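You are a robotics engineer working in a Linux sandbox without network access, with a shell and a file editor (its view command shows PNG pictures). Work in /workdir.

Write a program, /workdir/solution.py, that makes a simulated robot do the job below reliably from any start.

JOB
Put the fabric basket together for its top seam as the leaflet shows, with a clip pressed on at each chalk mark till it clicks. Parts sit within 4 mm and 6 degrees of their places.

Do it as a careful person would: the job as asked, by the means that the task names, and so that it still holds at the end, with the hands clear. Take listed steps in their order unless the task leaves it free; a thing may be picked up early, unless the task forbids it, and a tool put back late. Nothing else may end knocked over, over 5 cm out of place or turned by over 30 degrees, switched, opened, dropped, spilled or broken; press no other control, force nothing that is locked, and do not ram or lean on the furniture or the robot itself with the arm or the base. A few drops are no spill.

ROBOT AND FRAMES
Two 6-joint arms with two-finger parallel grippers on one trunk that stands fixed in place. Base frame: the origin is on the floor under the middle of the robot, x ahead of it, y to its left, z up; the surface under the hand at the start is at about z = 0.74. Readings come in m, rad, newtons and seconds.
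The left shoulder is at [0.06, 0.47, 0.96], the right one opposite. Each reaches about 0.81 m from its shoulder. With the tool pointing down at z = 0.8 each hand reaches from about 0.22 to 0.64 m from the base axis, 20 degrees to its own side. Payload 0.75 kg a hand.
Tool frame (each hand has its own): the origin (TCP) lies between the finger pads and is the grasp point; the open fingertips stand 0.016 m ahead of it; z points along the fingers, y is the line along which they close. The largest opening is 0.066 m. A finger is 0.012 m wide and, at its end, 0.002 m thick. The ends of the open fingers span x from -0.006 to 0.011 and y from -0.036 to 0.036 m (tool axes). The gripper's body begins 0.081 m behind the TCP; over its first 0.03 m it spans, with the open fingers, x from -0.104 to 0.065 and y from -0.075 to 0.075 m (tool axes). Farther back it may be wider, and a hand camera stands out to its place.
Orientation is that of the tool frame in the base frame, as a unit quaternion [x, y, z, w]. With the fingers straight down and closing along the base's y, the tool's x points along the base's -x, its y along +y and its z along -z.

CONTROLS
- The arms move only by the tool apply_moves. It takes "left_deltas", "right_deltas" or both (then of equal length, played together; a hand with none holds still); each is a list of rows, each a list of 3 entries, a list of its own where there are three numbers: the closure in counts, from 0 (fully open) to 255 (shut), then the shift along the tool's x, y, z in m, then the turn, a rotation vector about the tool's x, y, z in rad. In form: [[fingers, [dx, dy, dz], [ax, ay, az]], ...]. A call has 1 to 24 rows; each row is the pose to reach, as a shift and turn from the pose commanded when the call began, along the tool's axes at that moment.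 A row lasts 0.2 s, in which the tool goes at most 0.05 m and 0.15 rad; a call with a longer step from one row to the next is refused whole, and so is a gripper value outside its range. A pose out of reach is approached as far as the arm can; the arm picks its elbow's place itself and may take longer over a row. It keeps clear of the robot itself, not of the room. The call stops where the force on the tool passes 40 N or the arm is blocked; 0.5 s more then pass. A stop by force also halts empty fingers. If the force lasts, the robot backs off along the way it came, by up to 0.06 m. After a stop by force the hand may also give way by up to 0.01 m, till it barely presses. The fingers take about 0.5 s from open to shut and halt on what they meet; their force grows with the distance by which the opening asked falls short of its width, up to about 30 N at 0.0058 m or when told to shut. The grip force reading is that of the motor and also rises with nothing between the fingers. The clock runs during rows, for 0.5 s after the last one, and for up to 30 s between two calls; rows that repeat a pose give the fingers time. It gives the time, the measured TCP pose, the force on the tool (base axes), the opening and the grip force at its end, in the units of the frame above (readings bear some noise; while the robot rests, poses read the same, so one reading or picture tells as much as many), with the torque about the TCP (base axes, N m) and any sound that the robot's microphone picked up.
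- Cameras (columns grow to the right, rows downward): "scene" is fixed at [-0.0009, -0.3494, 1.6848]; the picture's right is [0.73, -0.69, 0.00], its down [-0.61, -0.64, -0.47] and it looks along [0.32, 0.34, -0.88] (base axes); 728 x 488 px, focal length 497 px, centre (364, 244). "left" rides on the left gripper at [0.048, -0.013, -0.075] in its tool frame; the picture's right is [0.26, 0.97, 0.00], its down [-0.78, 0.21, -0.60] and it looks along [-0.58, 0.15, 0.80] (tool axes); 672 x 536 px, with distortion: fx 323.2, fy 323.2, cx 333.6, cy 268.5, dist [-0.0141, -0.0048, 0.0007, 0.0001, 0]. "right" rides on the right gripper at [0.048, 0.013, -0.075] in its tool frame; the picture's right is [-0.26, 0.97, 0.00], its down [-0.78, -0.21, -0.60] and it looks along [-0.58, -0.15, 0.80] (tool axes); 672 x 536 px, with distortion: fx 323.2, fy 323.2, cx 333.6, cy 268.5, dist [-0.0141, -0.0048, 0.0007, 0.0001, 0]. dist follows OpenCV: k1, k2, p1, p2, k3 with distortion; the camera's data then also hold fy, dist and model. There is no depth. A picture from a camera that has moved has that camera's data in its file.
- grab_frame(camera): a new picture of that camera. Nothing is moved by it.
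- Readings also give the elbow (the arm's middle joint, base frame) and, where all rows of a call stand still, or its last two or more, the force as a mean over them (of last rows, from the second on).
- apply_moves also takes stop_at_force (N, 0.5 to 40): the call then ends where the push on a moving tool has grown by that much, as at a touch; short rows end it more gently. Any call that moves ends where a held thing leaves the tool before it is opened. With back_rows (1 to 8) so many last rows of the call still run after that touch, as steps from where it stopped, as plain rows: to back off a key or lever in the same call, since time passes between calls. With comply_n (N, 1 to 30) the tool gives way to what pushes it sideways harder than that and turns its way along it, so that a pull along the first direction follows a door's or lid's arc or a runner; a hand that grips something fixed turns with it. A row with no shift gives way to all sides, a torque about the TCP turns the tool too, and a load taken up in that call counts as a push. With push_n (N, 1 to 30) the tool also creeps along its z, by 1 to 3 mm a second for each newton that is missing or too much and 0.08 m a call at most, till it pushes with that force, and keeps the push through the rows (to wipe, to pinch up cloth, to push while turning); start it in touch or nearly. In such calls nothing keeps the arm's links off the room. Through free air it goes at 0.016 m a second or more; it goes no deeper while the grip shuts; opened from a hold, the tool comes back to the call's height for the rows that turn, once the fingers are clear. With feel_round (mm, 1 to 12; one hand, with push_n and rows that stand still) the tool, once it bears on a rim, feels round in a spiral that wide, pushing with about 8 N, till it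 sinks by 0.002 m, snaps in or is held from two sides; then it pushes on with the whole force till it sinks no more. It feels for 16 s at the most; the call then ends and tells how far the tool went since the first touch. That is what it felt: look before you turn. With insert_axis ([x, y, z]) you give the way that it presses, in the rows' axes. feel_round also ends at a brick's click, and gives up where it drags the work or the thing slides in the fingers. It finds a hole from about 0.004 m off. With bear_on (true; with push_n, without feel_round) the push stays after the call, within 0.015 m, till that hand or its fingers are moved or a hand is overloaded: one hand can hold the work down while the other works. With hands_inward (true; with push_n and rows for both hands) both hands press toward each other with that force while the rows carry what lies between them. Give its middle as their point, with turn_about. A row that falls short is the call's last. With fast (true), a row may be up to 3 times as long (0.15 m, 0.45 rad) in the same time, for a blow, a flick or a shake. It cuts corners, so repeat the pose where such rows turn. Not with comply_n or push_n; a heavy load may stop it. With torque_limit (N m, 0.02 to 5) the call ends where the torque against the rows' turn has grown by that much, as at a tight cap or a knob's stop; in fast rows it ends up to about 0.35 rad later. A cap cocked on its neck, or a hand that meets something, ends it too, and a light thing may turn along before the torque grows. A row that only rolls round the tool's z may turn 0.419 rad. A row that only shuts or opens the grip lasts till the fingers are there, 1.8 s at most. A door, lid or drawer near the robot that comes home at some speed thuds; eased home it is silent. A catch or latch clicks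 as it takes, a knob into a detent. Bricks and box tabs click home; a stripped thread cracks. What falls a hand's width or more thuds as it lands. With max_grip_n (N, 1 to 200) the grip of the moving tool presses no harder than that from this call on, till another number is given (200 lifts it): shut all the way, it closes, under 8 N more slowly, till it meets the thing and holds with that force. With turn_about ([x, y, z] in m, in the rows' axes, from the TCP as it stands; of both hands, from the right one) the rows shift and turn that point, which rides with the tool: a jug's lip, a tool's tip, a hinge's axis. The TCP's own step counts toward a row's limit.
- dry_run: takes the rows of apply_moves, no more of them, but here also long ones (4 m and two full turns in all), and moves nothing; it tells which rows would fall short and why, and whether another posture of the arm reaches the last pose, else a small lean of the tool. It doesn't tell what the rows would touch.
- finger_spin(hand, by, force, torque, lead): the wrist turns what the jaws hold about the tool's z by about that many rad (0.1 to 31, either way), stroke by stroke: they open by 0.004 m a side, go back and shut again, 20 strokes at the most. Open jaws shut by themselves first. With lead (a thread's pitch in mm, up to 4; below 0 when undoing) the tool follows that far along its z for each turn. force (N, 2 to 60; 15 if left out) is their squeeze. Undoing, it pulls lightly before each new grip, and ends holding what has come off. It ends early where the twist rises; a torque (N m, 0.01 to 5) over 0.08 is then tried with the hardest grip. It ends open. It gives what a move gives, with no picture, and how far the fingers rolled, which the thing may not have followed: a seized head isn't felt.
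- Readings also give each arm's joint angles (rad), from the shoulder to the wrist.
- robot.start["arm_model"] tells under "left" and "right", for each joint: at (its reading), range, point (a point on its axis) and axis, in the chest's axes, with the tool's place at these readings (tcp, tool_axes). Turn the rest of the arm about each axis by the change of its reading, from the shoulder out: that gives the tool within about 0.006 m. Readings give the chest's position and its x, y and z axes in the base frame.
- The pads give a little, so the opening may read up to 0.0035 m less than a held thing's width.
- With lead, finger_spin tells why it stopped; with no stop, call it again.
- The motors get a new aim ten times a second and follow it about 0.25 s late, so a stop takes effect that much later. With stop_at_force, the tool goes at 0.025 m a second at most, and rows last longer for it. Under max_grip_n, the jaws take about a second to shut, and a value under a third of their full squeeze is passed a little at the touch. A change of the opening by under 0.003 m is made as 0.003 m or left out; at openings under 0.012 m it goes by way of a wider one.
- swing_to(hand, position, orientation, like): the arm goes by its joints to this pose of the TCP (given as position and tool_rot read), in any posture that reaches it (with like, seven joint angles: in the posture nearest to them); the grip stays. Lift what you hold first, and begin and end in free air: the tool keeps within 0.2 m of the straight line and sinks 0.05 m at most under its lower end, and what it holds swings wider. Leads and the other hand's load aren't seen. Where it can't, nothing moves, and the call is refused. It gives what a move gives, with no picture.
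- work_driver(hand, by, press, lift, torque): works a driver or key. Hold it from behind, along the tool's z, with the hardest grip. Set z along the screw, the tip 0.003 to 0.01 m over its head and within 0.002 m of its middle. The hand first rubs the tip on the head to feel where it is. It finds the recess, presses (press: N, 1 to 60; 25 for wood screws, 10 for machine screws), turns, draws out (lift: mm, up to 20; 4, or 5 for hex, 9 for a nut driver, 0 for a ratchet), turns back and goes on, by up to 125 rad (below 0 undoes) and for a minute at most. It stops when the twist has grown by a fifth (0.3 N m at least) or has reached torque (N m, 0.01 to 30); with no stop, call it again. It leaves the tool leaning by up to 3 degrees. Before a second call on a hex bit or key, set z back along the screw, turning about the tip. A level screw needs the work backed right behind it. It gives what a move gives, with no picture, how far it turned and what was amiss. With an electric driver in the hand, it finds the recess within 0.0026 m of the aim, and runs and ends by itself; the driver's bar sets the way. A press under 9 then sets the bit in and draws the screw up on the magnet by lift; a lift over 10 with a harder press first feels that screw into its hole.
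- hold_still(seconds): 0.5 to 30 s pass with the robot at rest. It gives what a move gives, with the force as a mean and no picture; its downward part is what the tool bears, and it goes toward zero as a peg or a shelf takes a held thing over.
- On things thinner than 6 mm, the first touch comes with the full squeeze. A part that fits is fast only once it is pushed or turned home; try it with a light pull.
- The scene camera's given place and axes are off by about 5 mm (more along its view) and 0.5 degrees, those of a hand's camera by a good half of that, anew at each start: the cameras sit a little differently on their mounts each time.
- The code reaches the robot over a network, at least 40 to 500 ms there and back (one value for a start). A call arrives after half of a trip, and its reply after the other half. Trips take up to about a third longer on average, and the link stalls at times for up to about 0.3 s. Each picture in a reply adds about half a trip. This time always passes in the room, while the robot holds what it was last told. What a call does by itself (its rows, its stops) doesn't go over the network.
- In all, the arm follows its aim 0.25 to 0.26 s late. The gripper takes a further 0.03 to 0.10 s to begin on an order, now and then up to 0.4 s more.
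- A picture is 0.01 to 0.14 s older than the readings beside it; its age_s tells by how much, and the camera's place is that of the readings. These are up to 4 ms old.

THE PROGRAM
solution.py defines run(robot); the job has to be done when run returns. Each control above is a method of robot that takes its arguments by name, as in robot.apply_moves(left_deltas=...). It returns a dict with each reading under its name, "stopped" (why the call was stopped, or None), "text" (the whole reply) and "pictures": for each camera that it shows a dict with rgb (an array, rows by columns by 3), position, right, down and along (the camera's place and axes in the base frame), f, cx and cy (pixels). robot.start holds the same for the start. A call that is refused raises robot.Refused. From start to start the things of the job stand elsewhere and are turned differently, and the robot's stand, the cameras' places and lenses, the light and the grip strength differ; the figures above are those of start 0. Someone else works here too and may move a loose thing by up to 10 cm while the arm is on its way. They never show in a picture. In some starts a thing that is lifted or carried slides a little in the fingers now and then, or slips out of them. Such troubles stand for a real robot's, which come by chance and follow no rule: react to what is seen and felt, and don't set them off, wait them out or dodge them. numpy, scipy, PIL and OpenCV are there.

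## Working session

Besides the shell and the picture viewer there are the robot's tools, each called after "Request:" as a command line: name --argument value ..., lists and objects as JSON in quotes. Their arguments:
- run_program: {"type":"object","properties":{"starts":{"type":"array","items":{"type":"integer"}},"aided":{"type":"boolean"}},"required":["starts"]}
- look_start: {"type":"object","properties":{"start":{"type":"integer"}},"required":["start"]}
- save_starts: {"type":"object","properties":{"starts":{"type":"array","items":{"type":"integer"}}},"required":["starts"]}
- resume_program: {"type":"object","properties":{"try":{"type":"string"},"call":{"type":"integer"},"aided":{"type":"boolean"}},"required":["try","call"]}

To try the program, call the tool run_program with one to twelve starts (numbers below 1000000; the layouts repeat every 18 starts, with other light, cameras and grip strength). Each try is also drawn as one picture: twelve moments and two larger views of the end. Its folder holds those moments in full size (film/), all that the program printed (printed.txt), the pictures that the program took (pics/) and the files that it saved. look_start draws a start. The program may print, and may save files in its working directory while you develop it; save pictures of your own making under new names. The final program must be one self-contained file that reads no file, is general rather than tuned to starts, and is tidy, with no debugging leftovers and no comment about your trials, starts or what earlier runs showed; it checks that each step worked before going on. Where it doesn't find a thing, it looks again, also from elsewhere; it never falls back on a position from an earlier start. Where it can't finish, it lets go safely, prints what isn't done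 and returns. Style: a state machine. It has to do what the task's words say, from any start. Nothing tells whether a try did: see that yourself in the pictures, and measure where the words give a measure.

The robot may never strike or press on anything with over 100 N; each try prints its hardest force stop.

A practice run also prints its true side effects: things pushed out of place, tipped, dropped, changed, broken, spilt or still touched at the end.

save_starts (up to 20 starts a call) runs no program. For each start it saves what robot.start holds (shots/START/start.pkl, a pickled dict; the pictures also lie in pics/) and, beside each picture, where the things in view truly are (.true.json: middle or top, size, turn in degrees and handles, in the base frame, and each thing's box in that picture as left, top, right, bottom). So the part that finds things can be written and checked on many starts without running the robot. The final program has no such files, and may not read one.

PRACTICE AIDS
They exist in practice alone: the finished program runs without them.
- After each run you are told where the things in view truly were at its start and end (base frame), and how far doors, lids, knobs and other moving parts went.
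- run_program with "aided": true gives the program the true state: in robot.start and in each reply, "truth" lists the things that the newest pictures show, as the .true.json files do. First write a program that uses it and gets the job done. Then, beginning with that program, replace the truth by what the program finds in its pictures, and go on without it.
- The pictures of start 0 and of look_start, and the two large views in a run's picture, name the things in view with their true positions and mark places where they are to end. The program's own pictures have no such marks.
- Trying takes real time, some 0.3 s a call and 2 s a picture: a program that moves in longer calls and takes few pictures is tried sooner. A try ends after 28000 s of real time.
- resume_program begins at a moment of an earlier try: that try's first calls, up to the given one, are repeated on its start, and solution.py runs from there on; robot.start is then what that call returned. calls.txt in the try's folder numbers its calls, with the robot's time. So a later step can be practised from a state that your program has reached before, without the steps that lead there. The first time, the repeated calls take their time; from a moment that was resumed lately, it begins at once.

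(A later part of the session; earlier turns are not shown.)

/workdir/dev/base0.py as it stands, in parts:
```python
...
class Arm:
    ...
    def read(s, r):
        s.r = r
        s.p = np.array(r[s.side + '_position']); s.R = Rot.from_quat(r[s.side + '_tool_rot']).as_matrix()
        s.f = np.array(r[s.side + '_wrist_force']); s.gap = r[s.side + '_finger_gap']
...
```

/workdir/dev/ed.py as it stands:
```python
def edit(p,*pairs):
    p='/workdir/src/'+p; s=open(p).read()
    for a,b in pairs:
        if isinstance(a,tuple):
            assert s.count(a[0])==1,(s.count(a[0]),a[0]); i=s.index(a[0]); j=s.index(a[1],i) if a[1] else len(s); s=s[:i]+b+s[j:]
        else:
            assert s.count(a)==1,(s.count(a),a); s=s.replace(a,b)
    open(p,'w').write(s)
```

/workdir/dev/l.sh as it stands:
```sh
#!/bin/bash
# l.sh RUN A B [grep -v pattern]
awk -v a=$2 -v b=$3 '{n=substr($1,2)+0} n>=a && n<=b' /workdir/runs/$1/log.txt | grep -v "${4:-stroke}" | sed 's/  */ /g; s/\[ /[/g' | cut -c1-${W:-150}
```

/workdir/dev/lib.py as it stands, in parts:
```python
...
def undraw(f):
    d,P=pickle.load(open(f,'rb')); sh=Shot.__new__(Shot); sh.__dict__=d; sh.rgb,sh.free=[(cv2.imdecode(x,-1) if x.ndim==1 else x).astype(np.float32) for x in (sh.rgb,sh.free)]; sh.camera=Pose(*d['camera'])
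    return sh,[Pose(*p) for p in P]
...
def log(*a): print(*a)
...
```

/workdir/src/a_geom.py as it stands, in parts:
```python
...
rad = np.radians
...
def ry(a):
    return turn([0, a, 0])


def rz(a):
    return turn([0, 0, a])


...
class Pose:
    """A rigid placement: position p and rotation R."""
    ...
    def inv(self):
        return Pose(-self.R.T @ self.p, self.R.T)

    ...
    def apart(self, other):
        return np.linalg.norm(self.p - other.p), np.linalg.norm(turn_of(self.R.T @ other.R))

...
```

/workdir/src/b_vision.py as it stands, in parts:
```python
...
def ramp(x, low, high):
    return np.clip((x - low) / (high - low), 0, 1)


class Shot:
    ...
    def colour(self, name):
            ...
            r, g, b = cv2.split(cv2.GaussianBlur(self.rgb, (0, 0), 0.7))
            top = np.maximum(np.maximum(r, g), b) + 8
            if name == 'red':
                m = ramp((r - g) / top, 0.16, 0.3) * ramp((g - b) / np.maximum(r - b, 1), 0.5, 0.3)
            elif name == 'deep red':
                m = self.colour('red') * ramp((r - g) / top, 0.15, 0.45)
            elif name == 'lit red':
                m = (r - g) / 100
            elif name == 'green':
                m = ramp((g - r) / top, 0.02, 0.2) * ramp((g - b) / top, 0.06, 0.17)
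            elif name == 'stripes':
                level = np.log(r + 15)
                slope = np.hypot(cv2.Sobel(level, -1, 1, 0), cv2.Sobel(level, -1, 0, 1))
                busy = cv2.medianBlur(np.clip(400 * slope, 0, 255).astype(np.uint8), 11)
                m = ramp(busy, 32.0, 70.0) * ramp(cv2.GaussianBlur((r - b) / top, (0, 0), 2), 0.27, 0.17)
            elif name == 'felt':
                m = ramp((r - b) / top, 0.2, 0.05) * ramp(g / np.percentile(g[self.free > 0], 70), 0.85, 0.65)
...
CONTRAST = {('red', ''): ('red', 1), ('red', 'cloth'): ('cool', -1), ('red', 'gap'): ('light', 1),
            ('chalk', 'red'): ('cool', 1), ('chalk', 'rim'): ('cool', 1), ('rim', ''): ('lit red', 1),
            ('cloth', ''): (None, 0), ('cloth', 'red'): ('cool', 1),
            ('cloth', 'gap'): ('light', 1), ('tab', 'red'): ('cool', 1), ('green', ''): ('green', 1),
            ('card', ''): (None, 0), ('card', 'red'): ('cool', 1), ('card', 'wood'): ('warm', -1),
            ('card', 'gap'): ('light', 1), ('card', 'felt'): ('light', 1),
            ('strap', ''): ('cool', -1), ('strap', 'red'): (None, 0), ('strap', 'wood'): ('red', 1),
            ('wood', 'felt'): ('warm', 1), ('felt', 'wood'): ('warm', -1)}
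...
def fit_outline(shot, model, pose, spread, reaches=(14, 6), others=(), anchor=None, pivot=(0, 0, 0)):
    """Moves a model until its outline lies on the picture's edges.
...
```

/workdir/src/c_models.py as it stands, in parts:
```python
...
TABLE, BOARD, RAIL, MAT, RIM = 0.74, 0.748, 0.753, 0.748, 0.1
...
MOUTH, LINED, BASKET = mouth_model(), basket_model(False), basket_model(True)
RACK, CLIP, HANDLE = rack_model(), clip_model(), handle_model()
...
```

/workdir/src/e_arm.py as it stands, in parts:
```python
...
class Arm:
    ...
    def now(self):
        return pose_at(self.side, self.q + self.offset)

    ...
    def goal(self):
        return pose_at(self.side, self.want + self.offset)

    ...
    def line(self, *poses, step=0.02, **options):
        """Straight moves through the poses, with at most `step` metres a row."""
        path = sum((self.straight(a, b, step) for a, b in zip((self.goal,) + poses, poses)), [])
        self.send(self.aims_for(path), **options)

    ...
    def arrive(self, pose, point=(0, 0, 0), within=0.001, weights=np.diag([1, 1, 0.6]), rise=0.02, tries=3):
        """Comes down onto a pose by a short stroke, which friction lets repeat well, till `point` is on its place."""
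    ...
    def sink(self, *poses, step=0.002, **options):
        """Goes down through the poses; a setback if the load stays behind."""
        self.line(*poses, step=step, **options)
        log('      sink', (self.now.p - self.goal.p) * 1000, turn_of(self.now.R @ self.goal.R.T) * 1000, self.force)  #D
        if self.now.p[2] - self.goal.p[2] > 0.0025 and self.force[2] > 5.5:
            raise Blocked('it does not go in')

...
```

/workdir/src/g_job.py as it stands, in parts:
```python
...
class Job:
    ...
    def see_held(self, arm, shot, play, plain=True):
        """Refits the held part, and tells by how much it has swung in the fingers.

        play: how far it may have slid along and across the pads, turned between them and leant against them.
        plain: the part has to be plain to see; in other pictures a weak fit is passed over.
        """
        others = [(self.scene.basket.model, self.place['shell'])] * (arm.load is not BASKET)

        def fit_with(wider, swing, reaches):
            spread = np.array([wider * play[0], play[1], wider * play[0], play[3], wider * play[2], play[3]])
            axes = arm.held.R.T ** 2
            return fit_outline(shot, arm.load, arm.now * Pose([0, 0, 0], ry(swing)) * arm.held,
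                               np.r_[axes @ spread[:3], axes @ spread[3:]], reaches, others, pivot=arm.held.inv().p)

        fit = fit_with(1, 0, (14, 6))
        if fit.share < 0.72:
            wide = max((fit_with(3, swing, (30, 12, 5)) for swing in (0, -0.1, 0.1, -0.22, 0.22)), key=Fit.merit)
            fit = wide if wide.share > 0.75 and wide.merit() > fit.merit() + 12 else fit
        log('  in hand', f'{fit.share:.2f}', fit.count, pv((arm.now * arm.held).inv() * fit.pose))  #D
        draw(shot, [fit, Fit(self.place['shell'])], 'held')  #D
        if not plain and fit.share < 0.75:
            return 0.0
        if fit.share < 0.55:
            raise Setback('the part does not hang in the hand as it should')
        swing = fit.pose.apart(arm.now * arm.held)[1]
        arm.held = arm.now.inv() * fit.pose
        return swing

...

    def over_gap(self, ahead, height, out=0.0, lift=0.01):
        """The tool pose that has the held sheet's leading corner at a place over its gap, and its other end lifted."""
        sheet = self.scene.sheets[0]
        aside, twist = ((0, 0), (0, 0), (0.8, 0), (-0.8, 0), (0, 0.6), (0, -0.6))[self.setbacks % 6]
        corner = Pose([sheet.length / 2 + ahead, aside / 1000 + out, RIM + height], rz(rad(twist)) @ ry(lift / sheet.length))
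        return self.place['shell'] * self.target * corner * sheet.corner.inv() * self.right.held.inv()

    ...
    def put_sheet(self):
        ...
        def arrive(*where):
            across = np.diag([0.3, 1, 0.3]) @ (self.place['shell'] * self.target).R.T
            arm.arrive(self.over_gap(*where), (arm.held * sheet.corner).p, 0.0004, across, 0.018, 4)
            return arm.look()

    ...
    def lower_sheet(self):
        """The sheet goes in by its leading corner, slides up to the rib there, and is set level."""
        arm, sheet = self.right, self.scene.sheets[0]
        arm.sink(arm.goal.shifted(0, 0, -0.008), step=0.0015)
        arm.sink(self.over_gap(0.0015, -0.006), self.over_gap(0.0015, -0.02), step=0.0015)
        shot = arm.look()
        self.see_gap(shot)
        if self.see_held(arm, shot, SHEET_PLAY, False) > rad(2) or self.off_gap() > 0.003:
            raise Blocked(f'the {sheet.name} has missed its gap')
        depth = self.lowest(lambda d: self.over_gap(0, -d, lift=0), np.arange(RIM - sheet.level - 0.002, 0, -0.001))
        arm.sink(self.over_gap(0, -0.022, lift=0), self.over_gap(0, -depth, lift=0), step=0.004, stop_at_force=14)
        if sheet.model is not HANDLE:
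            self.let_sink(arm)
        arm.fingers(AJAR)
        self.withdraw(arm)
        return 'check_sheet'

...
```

```bash
cd /workdir && dev/l.sh 030_start17 247 346 'TRUE\|STATE\|locate' | cut -c1-90 | awk '!/stroke/ || NR<22'; R=runs/030_start17; python3 dev/mont.py $R/d0256_held.jpg $R/d0258_over.jpg $R/d0297_held.jpg $R/d0320_held.jpg -c 2 -s 0.9 --crop 200,60,850,520
```

```text
[247] rack 0.95 217 [-0.12 0.96 -0.01] rot [0.08 0.32 -0.15]
[247] sheet 0.75 95 [-0.06 -0.45 0.38] rot [-0.59 -0.01 0.1 ]
[250] stroke [-0.17 -0.6 0.03] [-1.3 -1.82 -1.27]
[251] grasp [16. 0. 98.44] rot [180. -0. 0.] [-0.69 0.1 -0.53] rot [-0.18 -0.16 0.06] 0.00
[252] lifted [-1.3 1.52 -5.59] [1.3 0.3 -3.9]
[254] basket 0.98 207 [0.91 -1.55 -0.28] rot [-0.16 0.01 0.05]
[254] in hand 1.00 64 [0.06 -0.54 0.39] rot [-0.3 -0.04 0.09]
[255] stroke [0.14 0.11 -0.03] [-5.09 1.58 4.42]
[256] in hand 0.48 32 [4.47 0.25 -1.06] rot [0.17 -1.78 -0.08]
[256] gap 0.77 168 [0. 0. 0.]
[257] stroke [0.31 -0.01 0.02] [-1.97 1.4 2.39]
[258] gap 0.77 99 [0.25 0. 0. ]
[258] miss [4.29 -0.01 -2.95]
[259] sink [2.44 -1.56 4.58] [1.08 -12.67 -0.22] [1.4 -0.4 14.5]
[259] SETBACK in lower_sheet: it does not go in
[262] basket 0.96 203 [-0.12 -0.24 -0.38] rot [-0.13 0.05 -0.09]
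[262] in hand 1.00 66 [6.84 -0.08 -0.87] rot [0.07 -3.5 0.01]
[263] stroke [0.07 0.47 -0.22] [-3.25 4.64 1. ]
[264] stroke [0.06 -0.63 -0.02] [-4.71 -2.29 0.14]
[265] stroke [-0.02 -0.06 0.44] [3.75 -0.53 4.47]
[266] stroke [-0.16 0.88 -0.31] [-0.62 1.32 2.42]
[267] in hand 0.47 31 [0.03 0.11 -0.45] rot [0.1 -0.44 -0.06]
[267] gap 0.78 128 [-0.25 -0. 0. ]
[270] gap 0.79 36 [0. 0. 0.]
[270] miss [2.51 0.25 -2.74]
[271] sink [0.36 0.6 -0.14] [0.89 0.02 0.01] [1.1 0. 3.1]
[272] sink [1.24 3.62 2.98] [-1.75 -10.02 8.99] [0. 3.1 8.6]
[272] SETBACK in lower_sheet: it does not go in
[275] basket 0.90 187 [-0.04 -0.82 -0.25] rot [-0.12 0.04 0.42]
[275] in hand 1.00 66 [-5.83 -0.12 0.99] rot [-0.13 2.62 0.05]
[280] in hand 0.47 31 [-0.47 0.21 -0.2 ] rot [0.12 0.26 -0.01]
[280] gap 0.76 161 [-0.5 0.25 0. ]
[285] gap 0.80 96 [0.25 1. 0. ]
[285] miss [2.66 0.75 -2.71]
[288] gap 0.79 91 [-0.5 0.25 0. ]
[288] miss [2.69 0.26 -2.3 ]
[289] sink [0.18 0.29 -0.45] [-2.27 -2.09 -0.2 ] [-0.3 -0.1 5.3]
[290] sink [1.8 3.5 1.48] [-3.47 -8.42 8.11] [0.4 1.8 8.8]
[291] gap 0.85 98 [-1. 0.25 0. ]
[291] in hand 0.64 30 [-1.53 -0.48 0.08] rot [-0.18 0.33 -0.02]
[291] miss [-5.65 2.69 18.59]
[292] ## stopped in row 11 (right hand): the force on the tool changed by as much as was a
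[292] SETBACK in lower_sheet: stopped in row 11 (right hand): the force on the tool change
[297] basket 0.91 193 [-1.28 -0.65 -0.14] rot [0.28 0.06 0.01]
[297] in hand 0.25 17 [2.79 0.85 -0.06] rot [0.34 -0.62 0.07]
[297] SETBACK in put_sheet: the part does not hang in the hand as it should
[300] basket 0.88 183 [-0.04 -0.05 -0.07] rot [0.28 0.23 0.13]
[300] in hand 0.25 17 [2.75 0.72 0.64] rot [0.24 -0.44 0.18]
[300] SETBACK in put_sheet: the part does not hang in the hand as it should
[303] basket 0.91 188 [-0.05 -0.41 -0.06] rot [0.22 0.19 -0.05]
[303] in hand 0.30 20 [3.44 0.66 0.6 ] rot [0.24 -0.87 0.18]
[303] SETBACK in put_sheet: the part does not hang in the hand as it should
[308] basket 0.92 196 [-0.81 -0.37 -0.28] rot [0.29 0.13 -0.11]
[308] in hand 0.27 18 [2.73 0.76 0.38] rot [0.27 -0.54 0.12]
[308] SETBACK in put_sheet: the part does not hang in the hand as it should
[311] basket 0.90 190 [-0.07 -0.34 -0.16] rot [0.15 0.14 0.05]
[311] in hand 0.95 19 [-24.18 -0.13 11.25] rot [-0.06 14.41 0.14]
[316] in hand 0.30 8 [-0.02 0.01 -0.46] rot [0.05 -0.04 -0.04]
[316] gap 0.77 233 [-0.25 0.25 0. ]
[318] gap 0.81 138 [0.75 0. 0. ]
[318] miss [3.18 -0.32 -2.83]
[319] sink [-0.22 0.61 0.51] [0.92 -1.99 -2.09] [0.2 -0.1 2.7]
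[320] sink [0.46 1.84 2.31] [6.69 -0.17 3.07] [-0.2 0.5 6.5]
[321] gap 0.82 106 [-0.25 -0. 0. ]
[321] in hand 0.93 13 [-5.39 -0.1 0.87] rot [-0.02 4.45 0.01]
[321] SETBACK in lower_sheet: the handle has missed its gap
[324] basket 0.93 167 [0.68 -0.86 0.98] rot [-0.16 -0.1 0.01]
[324] in hand 1.00 24 [2.3 0.06 -0.29] rot [0.08 -0.53 0.06]
[329] in hand 0.39 9 [0.16 0.03 -0.46] rot [0.07 -0.08 -0.03]
[329] gap 0.79 239 [-0.5 0.5 0. ]
[334] gap 0.83 123 [0.25 -0.25 0. ]
[334] miss [2.79 1.76 -3.72]
[339] gap 0.81 126 [0.5 -0.25 0. ]
[339] miss [3.14 0.45 -1.92]
[340] sink [0.3 0.44 -0.18] [-2.76 2.41 0.84] [0.7 -0.4 2.6]
[341] sink [-0.25 -0.87 0.2 ] [0.93 2.64 2.7 ] [-0.1 -1.9 3.6]
[342] gap 0.84 114 [0.25 0.5 0. ]
[342] in hand 1.00 16 [0.2 -0.11 -0.33] rot [-0.01 -0.06 -0.01]
[342] miss [-0.66 0.02 20.06]
[343] sink [0.58 0.42 1.69] [4.77 -7.05 -2.04] [0.3 -1.5 7.7][ WARN:0@0.060] global loadsave.cpp:275 findDecoder imread_('runs/030_start17/d0320_held.jpg'): can't open/read file: check file path/integrity
Traceback (most recent call last):
  File "/workdir/dev/mont.py", line 19, in <module>
    a=a.parse_args();mont(a.fs,a.o,a.c,a.s,not a.n,crop=[int(x) for x in a.crop.split(',')] if a.crop else None)
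                     ~~~~^^^^^^^^^^^^^^^^^^^^^^^^^^^^^^^^^^^^^^^^^^^^^^^^^^^^^^^^^^^^^^^^^^^^^^^^^^^^^^^^^^^^^^^
  File "/workdir/dev/mont.py", line 6, in mont
    if crop: i=i[crop[1]:crop[3],crop[0]:crop[2]]
               ~^^^^^^^^^^^^^^^^^^^^^^^^^^^^^^^^^
TypeError: 'NoneType' object is not subscriptable
```

View /workdir/v/a.png

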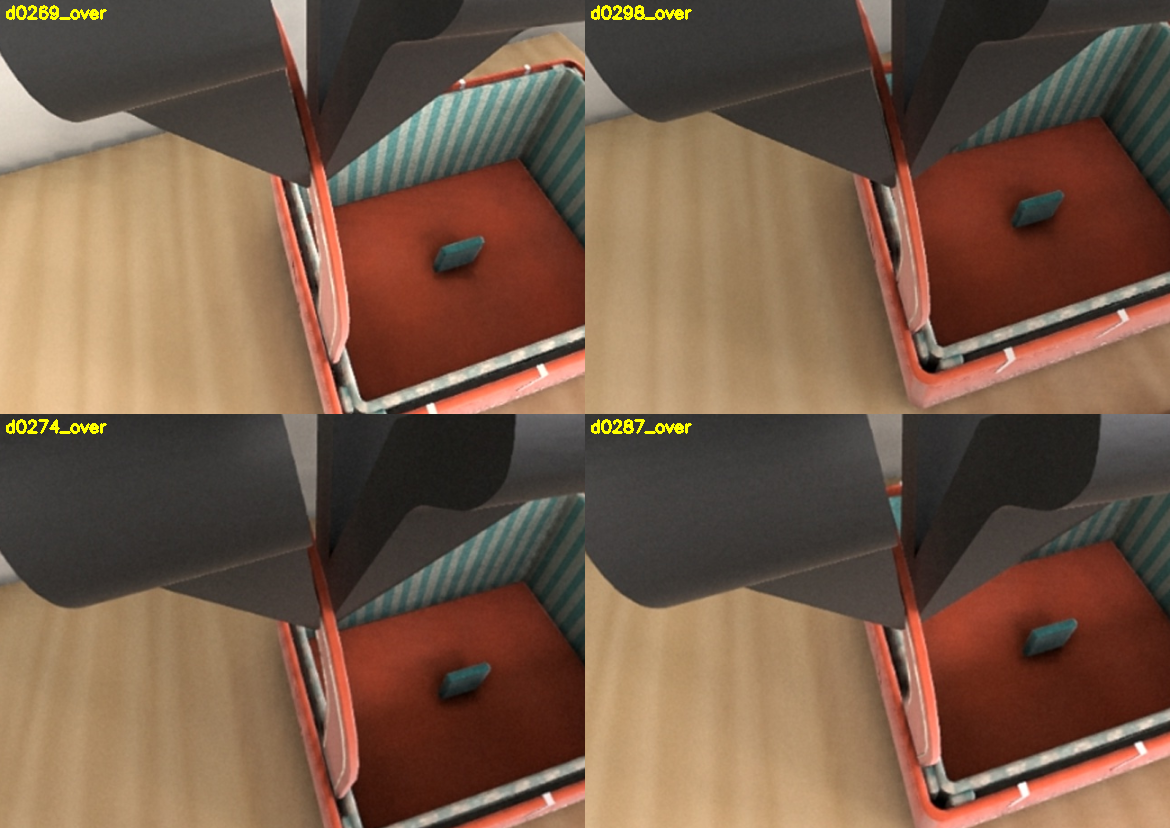

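```bash
cd /workdir && R=runs/030_start17; python3 dev/mont.py $R/d0254_held.jpg $R/d0256_held.jpg $R/d0258_over.jpg $R/d0262_held.jpg $R/d0267_held.jpg $R/d0270_over.jpg -c 3 -s 1.1 --crop 380,60,720,460
```

```text
(no output)
```

View /workdir/v/a.png

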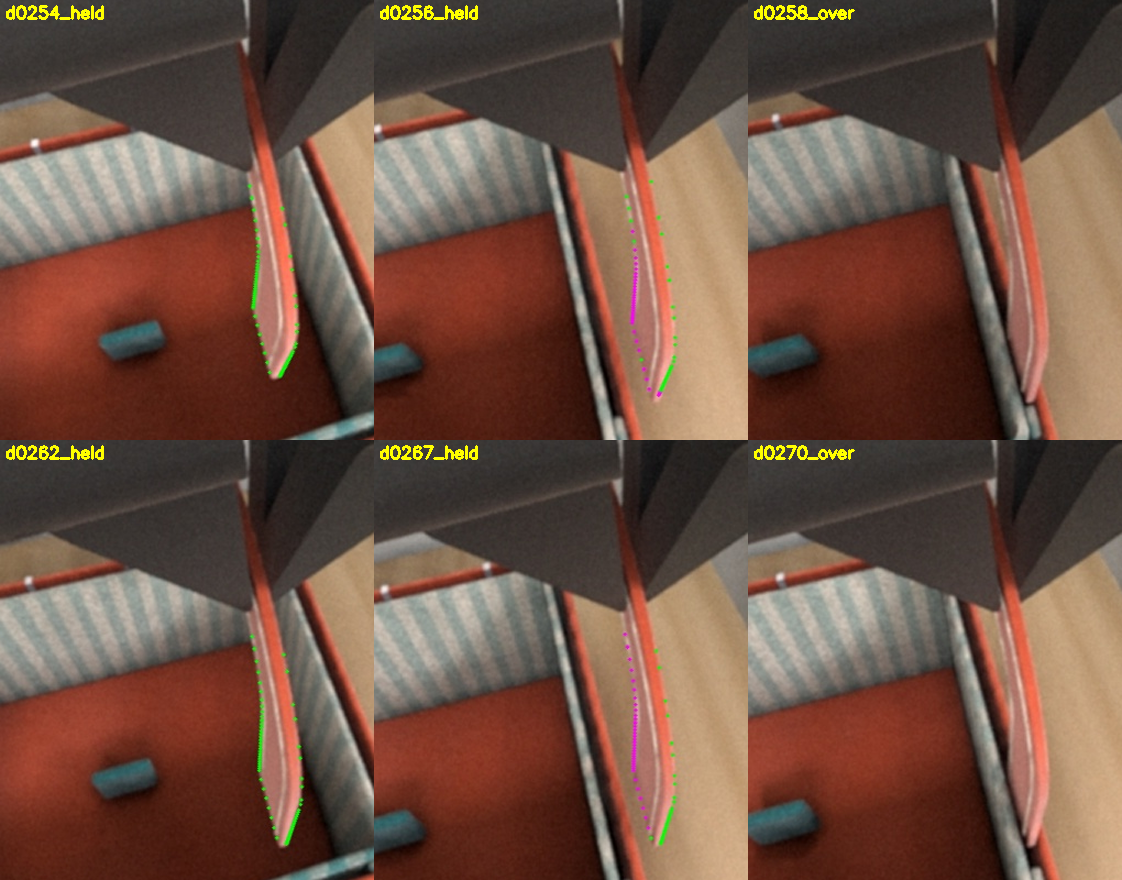

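```bash
cd /workdir && cat > dev/t55.py <<'EOF'
exec(open('/workdir/dev/lib.py').read())
import re
def cases():
    for R in sorted(glob.glob('/workdir/runs/030_*')):
        L=open(R+'/log.txt').read().splitlines()
        ch=[int(l[1:].split(']')[0]) for l in L if 'STATE check_sheet' in l]
        if len(ch)<6: continue
        for f in sorted(glob.glob(R+'/d*_over.pkl')):
            n=int(f.split('/')[-1][1:5])
            if ch[3]<n<ch[5]:
                sh,P=undraw(f); yield R[-2:],n,sh,P[0],P[1]
res=[]
for R,n,sh,h,b in cases():
    r,g,bl=cv2.split(cv2.GaussianBlur(sh.rgb,(0,0),0.7)); top=np.maximum(np.maximum(r,g),bl)+8
    sh.maps['pink']=ramp((r+bl-2*g)/top,-0.02,0.2).astype(np.float32)
    sh.maps['pink2']=(ramp((r+bl-2*g)/top,-0.04,0.16)*0.7+0.3*ramp((r+bl-2*g)/top,0.16,0.4)).astype(np.float32)
    o=[]
    for rule in (('cool',-1),('red',1),('pink',1),('pink2',1)):
        CONTRAST[('strap','')]=rule
        f=fit_outline(sh,HANDLE,h,(0.002,0.0004,0.002,0.008,0.025,0.008),(14,6),[(BASKET,b)],pivot=(0.016,0,0.098))
        o.append((f.share,f.count,*((h.inv()*f.pose)([0.052,0,0])*1000-[52,0,0])))
    res.append(o); 
    if min(x[0] for x in o)<0.7: print(R,n,' | '.join(f'{x[0]:.2f} {x[1]} {x[2]:.1f} {x[3]:.1f} {x[4]:.1f}' for x in o))
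res=np.array(res); print(len(res),res[:,:,0].mean(0),np.median(res[:,:,2:],0))
EOF
python3 dev/t55.py
```

```text
13 320 0.35 23 -2.7 -0.0 -0.3 | 0.85 56 -0.1 0.1 0.3 | 0.94 62 -0.2 0.2 0.2 | 0.94 62 -0.2 0.2 0.2
13 325 0.66 43 -1.3 -1.3 0.4 | 0.66 43 -1.5 -1.2 0.6 | 0.74 49 0.8 -0.8 0.5 | 0.72 47 -1.4 -1.2 0.1
17 256 0.49 33 4.5 0.2 0.6 | 0.77 51 5.0 0.5 1.0 | 0.93 62 5.3 0.4 0.7 | 0.92 61 5.2 0.4 0.8
17 258 0.34 21 -6.0 -1.1 -1.0 | 0.30 19 -6.0 -1.1 -1.1 | 0.32 20 -3.9 -1.1 -0.7 | 0.41 26 -3.8 -1.1 -0.3
17 267 0.47 31 0.0 0.0 -0.1 | 0.79 52 -0.1 0.2 -0.2 | 0.94 62 -0.1 0.2 -0.2 | 0.95 63 -0.1 0.2 -0.3
17 270 0.48 31 -6.6 -1.2 -1.4 | 0.64 42 0.3 -0.1 0.5 | 0.64 42 0.6 -0.4 0.3 | 0.66 44 0.7 -0.5 0.1
17 280 0.47 31 -0.5 0.2 -0.5 | 0.92 61 -0.7 0.4 -0.8 | 0.95 63 -0.7 0.4 -0.9 | 0.97 64 -0.7 0.4 -1.0
17 285 0.51 33 -1.7 -1.4 -0.3 | 0.71 47 -0.5 0.1 -0.4 | 0.65 43 -0.4 -0.1 -0.4 | 0.67 44 -0.5 0.0 -0.6
17 288 0.44 28 -5.5 -1.9 -1.2 | 0.77 51 -0.6 0.3 -0.8 | 0.67 44 -0.5 0.2 -0.9 | 0.42 27 -2.9 0.0 -0.5
17 291 0.60 29 -0.6 -0.4 -0.3 | 0.64 30 -1.0 -0.4 -0.2 | 0.64 30 -1.5 -0.5 -0.2 | 0.60 28 -1.5 -0.5 -0.2
17 316 0.31 8 -0.0 -0.1 -0.4 | 0.58 15 0.0 0.1 -0.6 | 0.65 17 0.0 0.2 -0.6 | 0.65 17 0.0 0.1 -0.5
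17 318 0.46 12 0.8 -0.0 -0.5 | 0.58 15 0.4 0.2 -0.5 | 0.48 13 0.5 0.1 -0.5 | 0.46 12 0.7 -0.0 -0.4
17 321 0.65 13 -1.1 -0.1 -0.4 | 0.63 12 -1.3 -0.1 -0.4 | 0.63 12 -1.3 -0.1 -0.3 | 0.63 12 -1.2 -0.1 -0.4
17 329 0.39 9 0.2 -0.0 -0.4 | 0.83 19 0.1 0.2 -0.5 | 0.96 22 0.3 0.2 -0.5 | 0.87 20 0.3 0.2 -0.5
17 334 0.67 16 0.7 -0.4 0.0 | 0.56 15 1.4 -0.3 0.3 | 0.61 17 3.3 -0.2 0.7 | 0.62 15 0.8 -0.3 0.1
17 339 0.50 13 2.2 -1.0 -0.4 | 0.74 17 0.2 0.2 -0.5 | 0.69 18 3.4 -0.9 -0.6 | 0.69 18 3.6 -1.1 -0.5
t4 246 0.69 41 -0.1 0.2 0.1 | 0.78 45 0.1 0.2 0.2 | 0.70 40 -0.0 0.3 0.1 | 0.66 39 -0.1 0.2 0.1
t4 269 0.37 20 0.2 0.3 0.1 | 0.73 40 -0.3 0.2 0.1 | 0.98 54 -0.1 0.3 0.3 | 1.00 54 -0.1 0.3 0.3
t4 274 0.58 30 -3.3 -0.0 -0.3 | 0.56 29 -3.5 -0.0 -0.1 | 0.50 26 -2.8 0.1 -0.1 | 0.39 20 -2.2 0.0 -0.1
t6 309 0.40 22 0.9 0.1 -0.1 | 0.98 52 -0.1 0.1 -0.2 | 1.00 54 -0.1 0.2 -0.2 | 1.00 53 -0.1 0.2 -0.1
t6 314 0.47 25 -1.4 -1.3 -0.0 | 0.65 34 -0.2 0.2 0.3 | 0.75 40 -0.1 0.2 0.4 | 0.74 39 -0.1 0.2 0.4
42 [0.7  0.81 0.82 0.82] [[-0.05 -0.01 -0.09]
 [-0.09  0.12 -0.11]
 [-0.03  0.09 -0.1 ]
 [-0.05  0.03 -0.1 ]]
```

```bash
cd /workdir && python3 - <<'EOF'
exec(open('dev/ed.py').read())
edit('b_vision.py',("""            elif name == 'green':""","""            elif name == 'pink':
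                m = ramp((r + b - 2 * g) / top, -0.02, 0.2)
            elif name == 'green':"""),("('strap', ''): ('cool', -1), ('strap', 'red'): (None, 0), ('strap', 'wood'): ('red', 1),","('strap', ''): ('pink', 1), ('strap', 'red'): (None, 0),"))
edit('e_arm.py',("if self.now.p[2] - self.goal.p[2] > 0.0025 and self.force[2] > 5.5:","if self.now.apart(self.goal)[0] > 0.003 and self.force[2] > 5.5:"))
edit('g_job.py',("for swing in (0, -0.1, 0.1, -0.22, 0.22))","for swing in np.arange(-3, 4) * 0.09)"),
("def over_gap(self, ahead, height, out=0.0, lift=0.01):","def over_gap(self, ahead, height, out=0.0, lift=0.01, sway=0.0):"),
("""        aside, twist = ((0, 0), (0, 0), (0.8, 0), (-0.8, 0), (0, 0.6), (0, -0.6))[self.setbacks % 6]
        corner = Pose([sheet.length / 2 + ahead, aside / 1000 + out, RIM + height], rz(rad(twist)) @ ry(lift / sheet.length))
""","""        out += (0, 0, 0.0008, -0.0008)[self.setbacks % 4]
        corner = Pose([sheet.length / 2 + ahead, out, RIM + height], rz(sway) @ ry(lift / sheet.length))
"""),
("""        arm.sink(self.over_gap(0.0015, -0.006), self.over_gap(0.0015, -0.02), step=0.0015)
""","""        arm.line(self.over_gap(0.0015, -0.006), step=0.0015)
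        if sheet.model is HANDLE:
            arm.line(*(self.over_gap(0.0015, -0.0065 - 0.0004 * i, sway=0.03 * np.sin(i * np.pi / 6)) for i in range(1, 25)))
        arm.sink(self.over_gap(0.0015, -0.02), step=0.0015)
"""),
('''slides up to the rib there, and is set level."""
        arm, sheet''','''slides up to the rib there, and is set level.

        A handle sways meanwhile, so that its second leg finds the gap.
        """
        arm, sheet'''),
("arm.arrive(self.over_gap(*where), (arm.held * sheet.corner).p, 0.0004, across, 0.018, 4)","arm.arrive(self.over_gap(*where), (arm.held * sheet.corner).p, 0.0004, across, 0.018, 4)"))
EOF
dev/l.sh 030_start6 324 600 'stroke\|TRUE\|in hand\|   miss\|basket 0.[6-9]\|before\|grasp\|down' | cut -c1-165
```

```text
[325] locate rack 0 0.98 297 [503.8 -200.1 739.81] yaw 0.7 lean [0.26 -0.03]
[327] spots [[367.0, -210.0], [343.0, -160.0], [435.0, -302.0], [460.0, -236.0], [479.0, -122.0], [414.0, -14.0], [503.0, -33.0]]
[329] spots [[367.0, -210.0], [343.0, -160.0], [435.0, -302.0], [460.0, -236.0], [479.0, -122.0], [414.0, -14.0], [503.0, -33.0], [340.0, -273.0]]
[329] STATE take_clip t=738
[333] match [('upright', 20, 8, 0.92), ('upright', 21, 8, 0.92), ('upright', 9, 8, 0.87), ('upright', 36, 8, 0.84), ('on its head', 108, 8, 0.76), ('u
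[333] clip upright [432.76 -301.62 748. ] yaw 19.5 lean [0. 0.] 0.92
[333] grip [3. 0. 41.5] rot [0. 180. 0.] 0 0
[341] STATE carry_clip t=767
[342] STATE press_clip t=767
[352] sink [1.31 0.23 1.71] [0.46 -3.77 2.54] [1.4 0.1 2.2]
[354] ## None snap
[354] press 14 [1.24 -0.57 2.05] [2. -0.6 20.6] snap
[357] STATE take_clip t=798
[362] match [('upright', 51, 0, 0.87), ('upright', 48, 0, 0.88), ('upright', 39, 0, 0.86), ('upright', 66, 0, 0.74), ('upright', 88, 0, 0.72), ('uprig
[362] clip upright [337.52 -274.58 740. ] yaw 48.0 lean [0. 0.] 0.88
[362] grip [3. 0. 41.5] rot [0. 180. 0.] 0 0
[370] STATE carry_clip t=827
[371] STATE press_clip t=827
[377] sink [-0.16 0.08 1. ] [-2.69 -0.17 2.11] [1.4 -0.4 2.2]
[379] ## None snap
[379] press 14 [0.23 0.1 0.51] [-3.8 -0.3 18.5] snap
[382] STATE take_clip t=848
[387] match [('upright', 90, 13, 0.92), ('upright', 96, 13, 0.91), ('upright', 120, 13, 0.84), ('upright', 84, 13, 0.9), ('upright', 39, 13, 0.79), ('
[387] clip upright [455.3 -232.6 753. ] yaw 90.0 lean [0. 0.] 0.92
[387] grip [3. 0. 41.5] rot [0. 180. 0.] 0 0
[394] STATE carry_clip t=874
[395] STATE press_clip t=874
[400] sink [-0.36 0.77 0.28] [-2.25 -2.84 2.18] [1.6 0. 2.3]
[402] ## None snap
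[402] press 14 [0.9 0.14 0.73] [-1.4 0.4 20. ] snap
[405] STATE take_clip t=895
[410] match [('upright', 135, 8, 0.93), ('upright', 141, 8, 0.91), ('upright', 129, 8, 0.9), ('upright', 114, 8, 0.81), ('upright', 42, 8, 0.75), ('on
[410] clip upright [361.77 -213.45 748. ] yaw 135.0 lean [0. 0.] 0.93
[410] grip [-3. 0. 41.5] rot [180. -0. 0.] 0 0
[418] STATE carry_clip t=927
[419] STATE press_clip t=927
[426] sink [0.71 0.05 0.51] [-0.32 1.09 2.3 ] [1.9 0.3 3.2]
[428] ## None snap
[428] press 14 [-0.04 0.24 0.07] [-2.9 0.1 16.8] snap
[431] STATE take_clip t=951
[436] match [('on a leg', -58, 0, 0.92), ('on a leg', -54, 0, 0.89), ('on a leg', 123, 0, 0.82), ('on a leg', -66, 0, 0.87), ('on its side', -147, 0, 
[436] clip on a leg [337.59 -168.79 740. ] yaw -58.5 lean [0. 0.] 0.92
[436] SETBACK in take_clip: there is no room to take this clip
[436] STATE recover t=963
[437] STATE take_clip t=994
[441] match [('upright', 84, 8, 0.93), ('upright', 84, 8, 0.93), ('upright', 96, 8, 0.84), ('upright', 120, 8, 0.79), ('upright', 69, 8, 0.85), ('upri
[441] clip upright [475.15 -124.17 748. ] yaw 84.0 lean [0. 0.] 0.93
[441] grip [3. 0. 41.5] rot [0. 180. 0.] 0 0
[449] STATE carry_clip t=1021
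[450] STATE press_clip t=1021
[465] sink [-0.25 -0.02 0.51] [1.36 3.49 3.32] [0.5 0.7 3.7]
[467] ## None snap
[467] press 14 [-0.18 0.43 0.22] [-1.9 -0.2 21.1] snap
[470] STATE take_clip t=1063
[475] match [('upright', 99, 0, 0.87), ('upright', 99, 0, 0.88), ('upright', 84, 0, 0.77), ('upright', 67, 0, 0.74), ('upright', 111, 0, 0.82), ('on i
[475] clip upright [504.75 -36.61 740. ] yaw 99.0 lean [0. 0.] 0.88
[475] grip [-7.04 0. 40.18] rot [178.46 -0. 23.49] 15 15
[484] STATE carry_clip t=1095
[485] STATE press_clip t=1095
[493] sink [-0.14 -0.18 -0.25] [-2.72 2.09 7.66] [0.4 0.3 3. ]
[494] ## None snap
[495] press 14 [-0.03 0.11 3.69] [0.6 -0.1 26.6] 
[496] press 21 [-0.03 0.11 3.09] [-3.1 -0.8 28. ] 
[497] press 27 [0.07 -0.1 2.09] [-1.4 -0.5 32.6] 
[498] SETBACK in press_clip: the clip has not clicked
[498] STATE recover t=1122
[499] STATE press_clip t=1123
[501] basket 0.16 18 [-4.5 -6.41 0.1 ] rot [0.03 -0.01 0.13]
[501] SETBACK in press_clip: the basket is not where it was
[501] STATE recover t=1125
[502] STATE find_basket t=1128
[504] locate shell 0 0.27 42 [425.91 -519.74 738.94] yaw -10.8 lean [-0.54 -0.12]
[505] ## stopped in row 12 (right hand): the held thing left the tool; the commanded pose is now the measured one pop, thud, thud
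[505] SETBACK in find_basket: stopped in row 12 (right hand): the held thing left the tool; the commanded pose is now the measured one
[505] STATE recover t=1136
[506] STATE take_clip t=1137
[508] ## stopped in row 11 (right hand): the force on the tool passed its limit at 64 N (the readings are from after the stop); the commanded pose is 
[508] SETBACK in take_clip: stopped in row 11 (right hand): the force on the tool passed its limit at 64 N (the readings are from after the stop); the
[508] STATE recover t=1142
[509] STATE take_clip t=1144
[513] match [('on a leg', -162, 0, 0.92), ('on a leg', -159, 0, 0.89), ('on its side', -69, 0, 0.75), ('on its side', -67, 0, 0.75), ('on a leg', 21, 
[513] clip on a leg [416.15 -12.13 740. ] yaw -162.0 lean [0. -0.] 0.92
[513] SETBACK in take_clip: there is no room to take this clip
[513] STATE recover t=1153
[514] STATE take_clip t=1164
[518] match [('on a leg', -60, 0, 0.82), ('on a leg', 126, 0, 0.74), ('on a leg', 129, 0, 0.74), ('on a leg', -54, 0, 0.79), ('on its side', -144, 0, 
[518] clip on a leg [337.78 -167.68 740. ] yaw -60.0 lean [0. 0.] 0.82
[518] SETBACK in take_clip: there is no room to take this clip
[518] STATE recover t=1172
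[519] STATE take_clip t=1200
[521] ## stopped in row 16 (right hand): the force on the tool passed its limit at 57 N (the readings are from after the stop); the commanded pose is 
[521] SETBACK in take_clip: stopped in row 16 (right hand): the force on the tool passed its limit at 57 N (the readings are from after the stop); the
[521] STATE recover t=1211
[522] STATE take_clip t=1213
[526] match [('on a leg', -162, 0, 0.92), ('on a leg', -159, 0, 0.9), ('on its side', -72, 0, 0.76), ('on a leg', 21, 0, 0.8), ('on a leg', 22, 0, 0.8
[526] clip on a leg [416.22 -11.84 740. ] yaw -162.0 lean [0. -0.] 0.92
[526] SETBACK in take_clip: there is no room to take this clip
[526] STATE recover t=1224
[527] STATE take_clip t=1237
[531] match [('on a leg', -61, 0, 0.83), ('on a leg', 126, 0, 0.76), ('on a leg', 129, 0, 0.76), ('on a leg', -54, 0, 0.8), ('on its side', -144, 0, 0
[531] clip on a leg [338.47 -168.07 740. ] yaw -61.5 lean [0. 0.] 0.83
[531] SETBACK in take_clip: there is no room to take this clip
[531] STATE recover t=1245
```

```bash
cd /workdir && for r in 13 17 4; do echo == $r; dev/l.sh 030_start$r 283 900 'stroke\|TRUE\|in hand\|   miss\|basket 0.[6-9]\|before\|grasp\|down\|STATE\|match\|sink\|##\|gap\|locate' | awk '/spots/{f=1} f' | sed 's/ lean .*\]//; s/grip \[.*\] rot .*\] /g /; s/press \([0-9]*\) \[.*\] \[/P\1 [/; s/SETBACK in take_clip: there is/X/' | cut -c1-100 | tr '\n' ' ' | fold -w 4000; echo; done
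```

```text
== 13
[338] spots [[314.0, -227.0], [403.0, -277.0], [314.0, -111.0], [358.0, -119.0], [425.0, -183.0]] [340] spots [[314.0, -227.0], [403.0, -277.0], [314.0, -111.0], [358.0, -119.0], [425.0, -183.0], [2 [345] clip on its side [346.53 -429.65 740. ] yaw -121.5 0.91 [345] X no room to take this clip [352] clip upright [312.22 -355.59 748. ] yaw 16.5 0.88 [352] g 0 0 [369] P14 [0.6 0. 18. ] snap [377] clip upright [399.26 -274.52 753. ] yaw 91.5 0.92 [377] g 0 0 [395] basket 1.00 52 [-0.14 -0.11 0.93] rot [-0.11 0.09 -0.02] [398] P14 [-0.6 0. 20.6] snap [406] clip on a leg [280.15 -300.44 740. ] yaw -84.0 0.94 [406] X no room to take this clip [411] clip upright [313.51 -229.62 748. ] yaw 33.0 0.91 [411] g 0 0 [429] P14 [-2.8 0.7 18.4] snap [437] clip upright [422.42 -186.45 748. ] yaw 105.0 0.93 [437] g 0 0 [457] P14 [5.3 -2.1 18.4] snap [466] clip upright [356.88 -122.68 748. ] yaw 142.5 0.91 [466] g 0 0 [489] P14 [1.2 0.2 18.4] snap [497] clip upright [312.64 -116.06 748. ] yaw 40.5 0.92 [497] g 0 0 [513] P14 [1.8 0.8 19.4] snap [522] clip on its side [328.03 -416.15 740. ] yaw -136.5 0.00 [522] X no clip at this spot [527] clip on a leg [279.87 -302.42 740. ] yaw -82.5 0.93 [527] X no room to take this clip [532] clip on a leg [279.59 -300.89 740. ] yaw -84.0 0.94 [532] X no room to take this clip [538] clip on a leg [279.31 -300.37 740. ] yaw -84.0 0.94 [538] X no room to take this clip [543] clip on a leg [279.53 -300.34 740. ] yaw -84.0 0.94 [543] X no room to take this clip [548] clip on a leg [279.75 -300.82 740. ] yaw -84.0 0.94 [548] X no room to take this clip [554] clip on a leg [279.47 -299.8 740. ] yaw -84.0 0.95 [554] X no room to take this clip [559] clip on a leg [279.69 -301.77 740. ] yaw -84.0 0.94 [559] X no room to take this clip [564] clip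 on a leg [279.91 -300.75 740. ] yaw -84.0 0.93 [564] X no room to take this clip 
== 17
[352] spots [[412.0, -348.0], [411.0, -285.0], [329.0, -110.0], [410.0, -223.0], [388.0, -149.0], [4 [354] spots [[412.0, -348.0], [411.0, -285.0], [329.0, -110.0], [410.0, -223.0], [388.0, -149.0], [4 [358] clip upright [407.84 -338.81 753. ] yaw 90.0 0.91 [358] g 0 0 [375] P14 [-1.5 0.7 19.8] snap [383] clip upright [315.68 -341.53 748. ] yaw 19.5 0.90 [383] g 0 0 [402] P14 [-2.5 1.2 22.9] snap [410] clip upright [406.36 -280.45 753. ] yaw 87.0 0.92 [410] g 0 0 [429] P14 [-5.5 1.3 19.8] snap [437] clip upright [405.6 -220.57 753. ] yaw 88.5 0.92 [437] g 0 0 [455] P14 [-2.8 1.2 16.4] snap [463] clip on its side [282.16 -256.98 740. ] yaw 172.5 0.90 [463] g 10 80 [469] SETBACK in take_clip: something is in the way [475] clip upright [385.94 -152.55 748. ] yaw 40.5 0.90 [475] g 0 0 [495] P14 [-3. -0.2 20.1] snap [503] clip upright [327.14 -113.31 748. ] yaw 37.5 0.91 [503] g 0 0 [518] P14 [-3.2 0. 20.7] snap [526] clip upright [418.11 -79.92 740. ] yaw -3.0 0.87 [526] g 0 0 [543] P14 [-0.9 -0.9 19.8] snap [551] clip on its side [290.16 -246.98 740. ] yaw 174.0 0.89 [551] g 20 70 [561] rest [369.73 -64.82 746.99] yaw 180.0 20 [572] clip on its side [351.73 -65.32 740. ] yaw -178.5 0.88 [572] g 45 45 [582] rest [401.72 -64.03 739.99] yaw 0.0 41 [597] clip upright [397.22 -63.53 740. ] yaw 0.0 0.85 [597] g 0 0 [604] rest [401.72 -64.03 739.99] yaw -165.0 3 [619] clip upright [404.22 -64.03 740. ] yaw 9.0 0.87 [619] g 0 0 [628] rest [401.72 -64.03 739.99] yaw -165.0 4 [641] clip upright [402.22 -64.03 740. ] yaw 9.0 0.88 [641] g 0 0 [650] rest [401.72 -64.03 739.99] yaw 90.0 4 [663] clip upright [401.22 -62.53 740. ] yaw 90.0 0.86 [663] g 0 0 [670] rest [401.72 -64.03 739.99] yaw -90.0 8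 [682] clip upright [401.72 -62.03 740. ] yaw 88.5 0.86 [682] g 0 0 [689] rest [401.72 -64.03 739.99] yaw -90.0 8 [702] clip upright [402.22 -62.53 740. ] yaw 87.0 0.87 [702] g 0 0 [711] rest [401.72 -64.03 739.99] yaw -165.0 12 [724] clip upright [403.72 -64.53 740. ] yaw 7.5 0.86 [724] g 0 0 [731] rest [401.72 -64.03 739.99] yaw -90.0 4 [742] clip upright [400.22 -63.03 740. ] yaw 88.5 0.86 [742] g 0 0 [749] rest [401.72 -64.03 739.99] yaw -165.0 12 [761] clip upright [405.72 -63.53 740. ] yaw 7.5 0.87 [761] g 0 0 [770] rest [401.72 -64.03 739.99] yaw -165.0 4 [783] clip upright [404.72 -64.03 740. ] yaw 9.0 0.88 [783] g 0 0 [800] P14 [1.3 1.1 18.6] snap 
== 4
[287] spots [[372.0, -201.0], [436.0, -273.0], [332.0, -75.0], [458.0, -248.0], [417.0, -152.0], [45 [289] spots [[372.0, -201.0], [436.0, -273.0], [332.0, -75.0], [458.0, -248.0], [417.0, -152.0], [45 [293] clip upright [434.82 -270.69 748. ] yaw 172.5 0.86 [293] g 10 10 [311] P14 [-0.4 0.1 19.7] snap [319] clip upright [376.65 -272.36 748. ] yaw 123.0 0.93 [319] g 0 0 [336] P14 [-0.3 -1.6 23.6] snap [344] clip upright [454.41 -241.59 753. ] yaw 87.0 0.92 [344] g 0 0 [359] P14 [-3.3 -1.2 15.9] snap [367] clip upright [370.94 -199.83 748. ] yaw 87.0 0.91 [367] g 0 0 [383] P14 [-1.4 0.2 17.3] snap [391] clip upright [454.5 -182.55 753. ] yaw 88.5 0.91 [391] g 0 0 [411] P14 [0.2 0.3 22.7] snap [419] clip upright [414.78 -151.62 748. ] yaw 91.5 0.93 [419] g 0 0 [436] P14 [-2.4 0.5 19.7] snap [444] clip upright [456.12 -81.59 748. ] yaw 54.0 0.92 [444] g 0 0 [458] basket 0.53 35 [-0.6 -0.49 -1.3 ] rot [0.01 -0.02 0.15] [461] P14 [1.4 -0.3 22.5] snap [469] clip upright [332.05 -75.53 740. ] yaw 10.5 0.91 [469] g 0 0 [480] basket 0.50 50 [0.36 0.24 -2.08] rot [-0.1 -0.1 -0.71] [480] SETBACK in press_clip: the basket is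 not where it was [498] P14 [-4.5 0. 18.5] snap 
```

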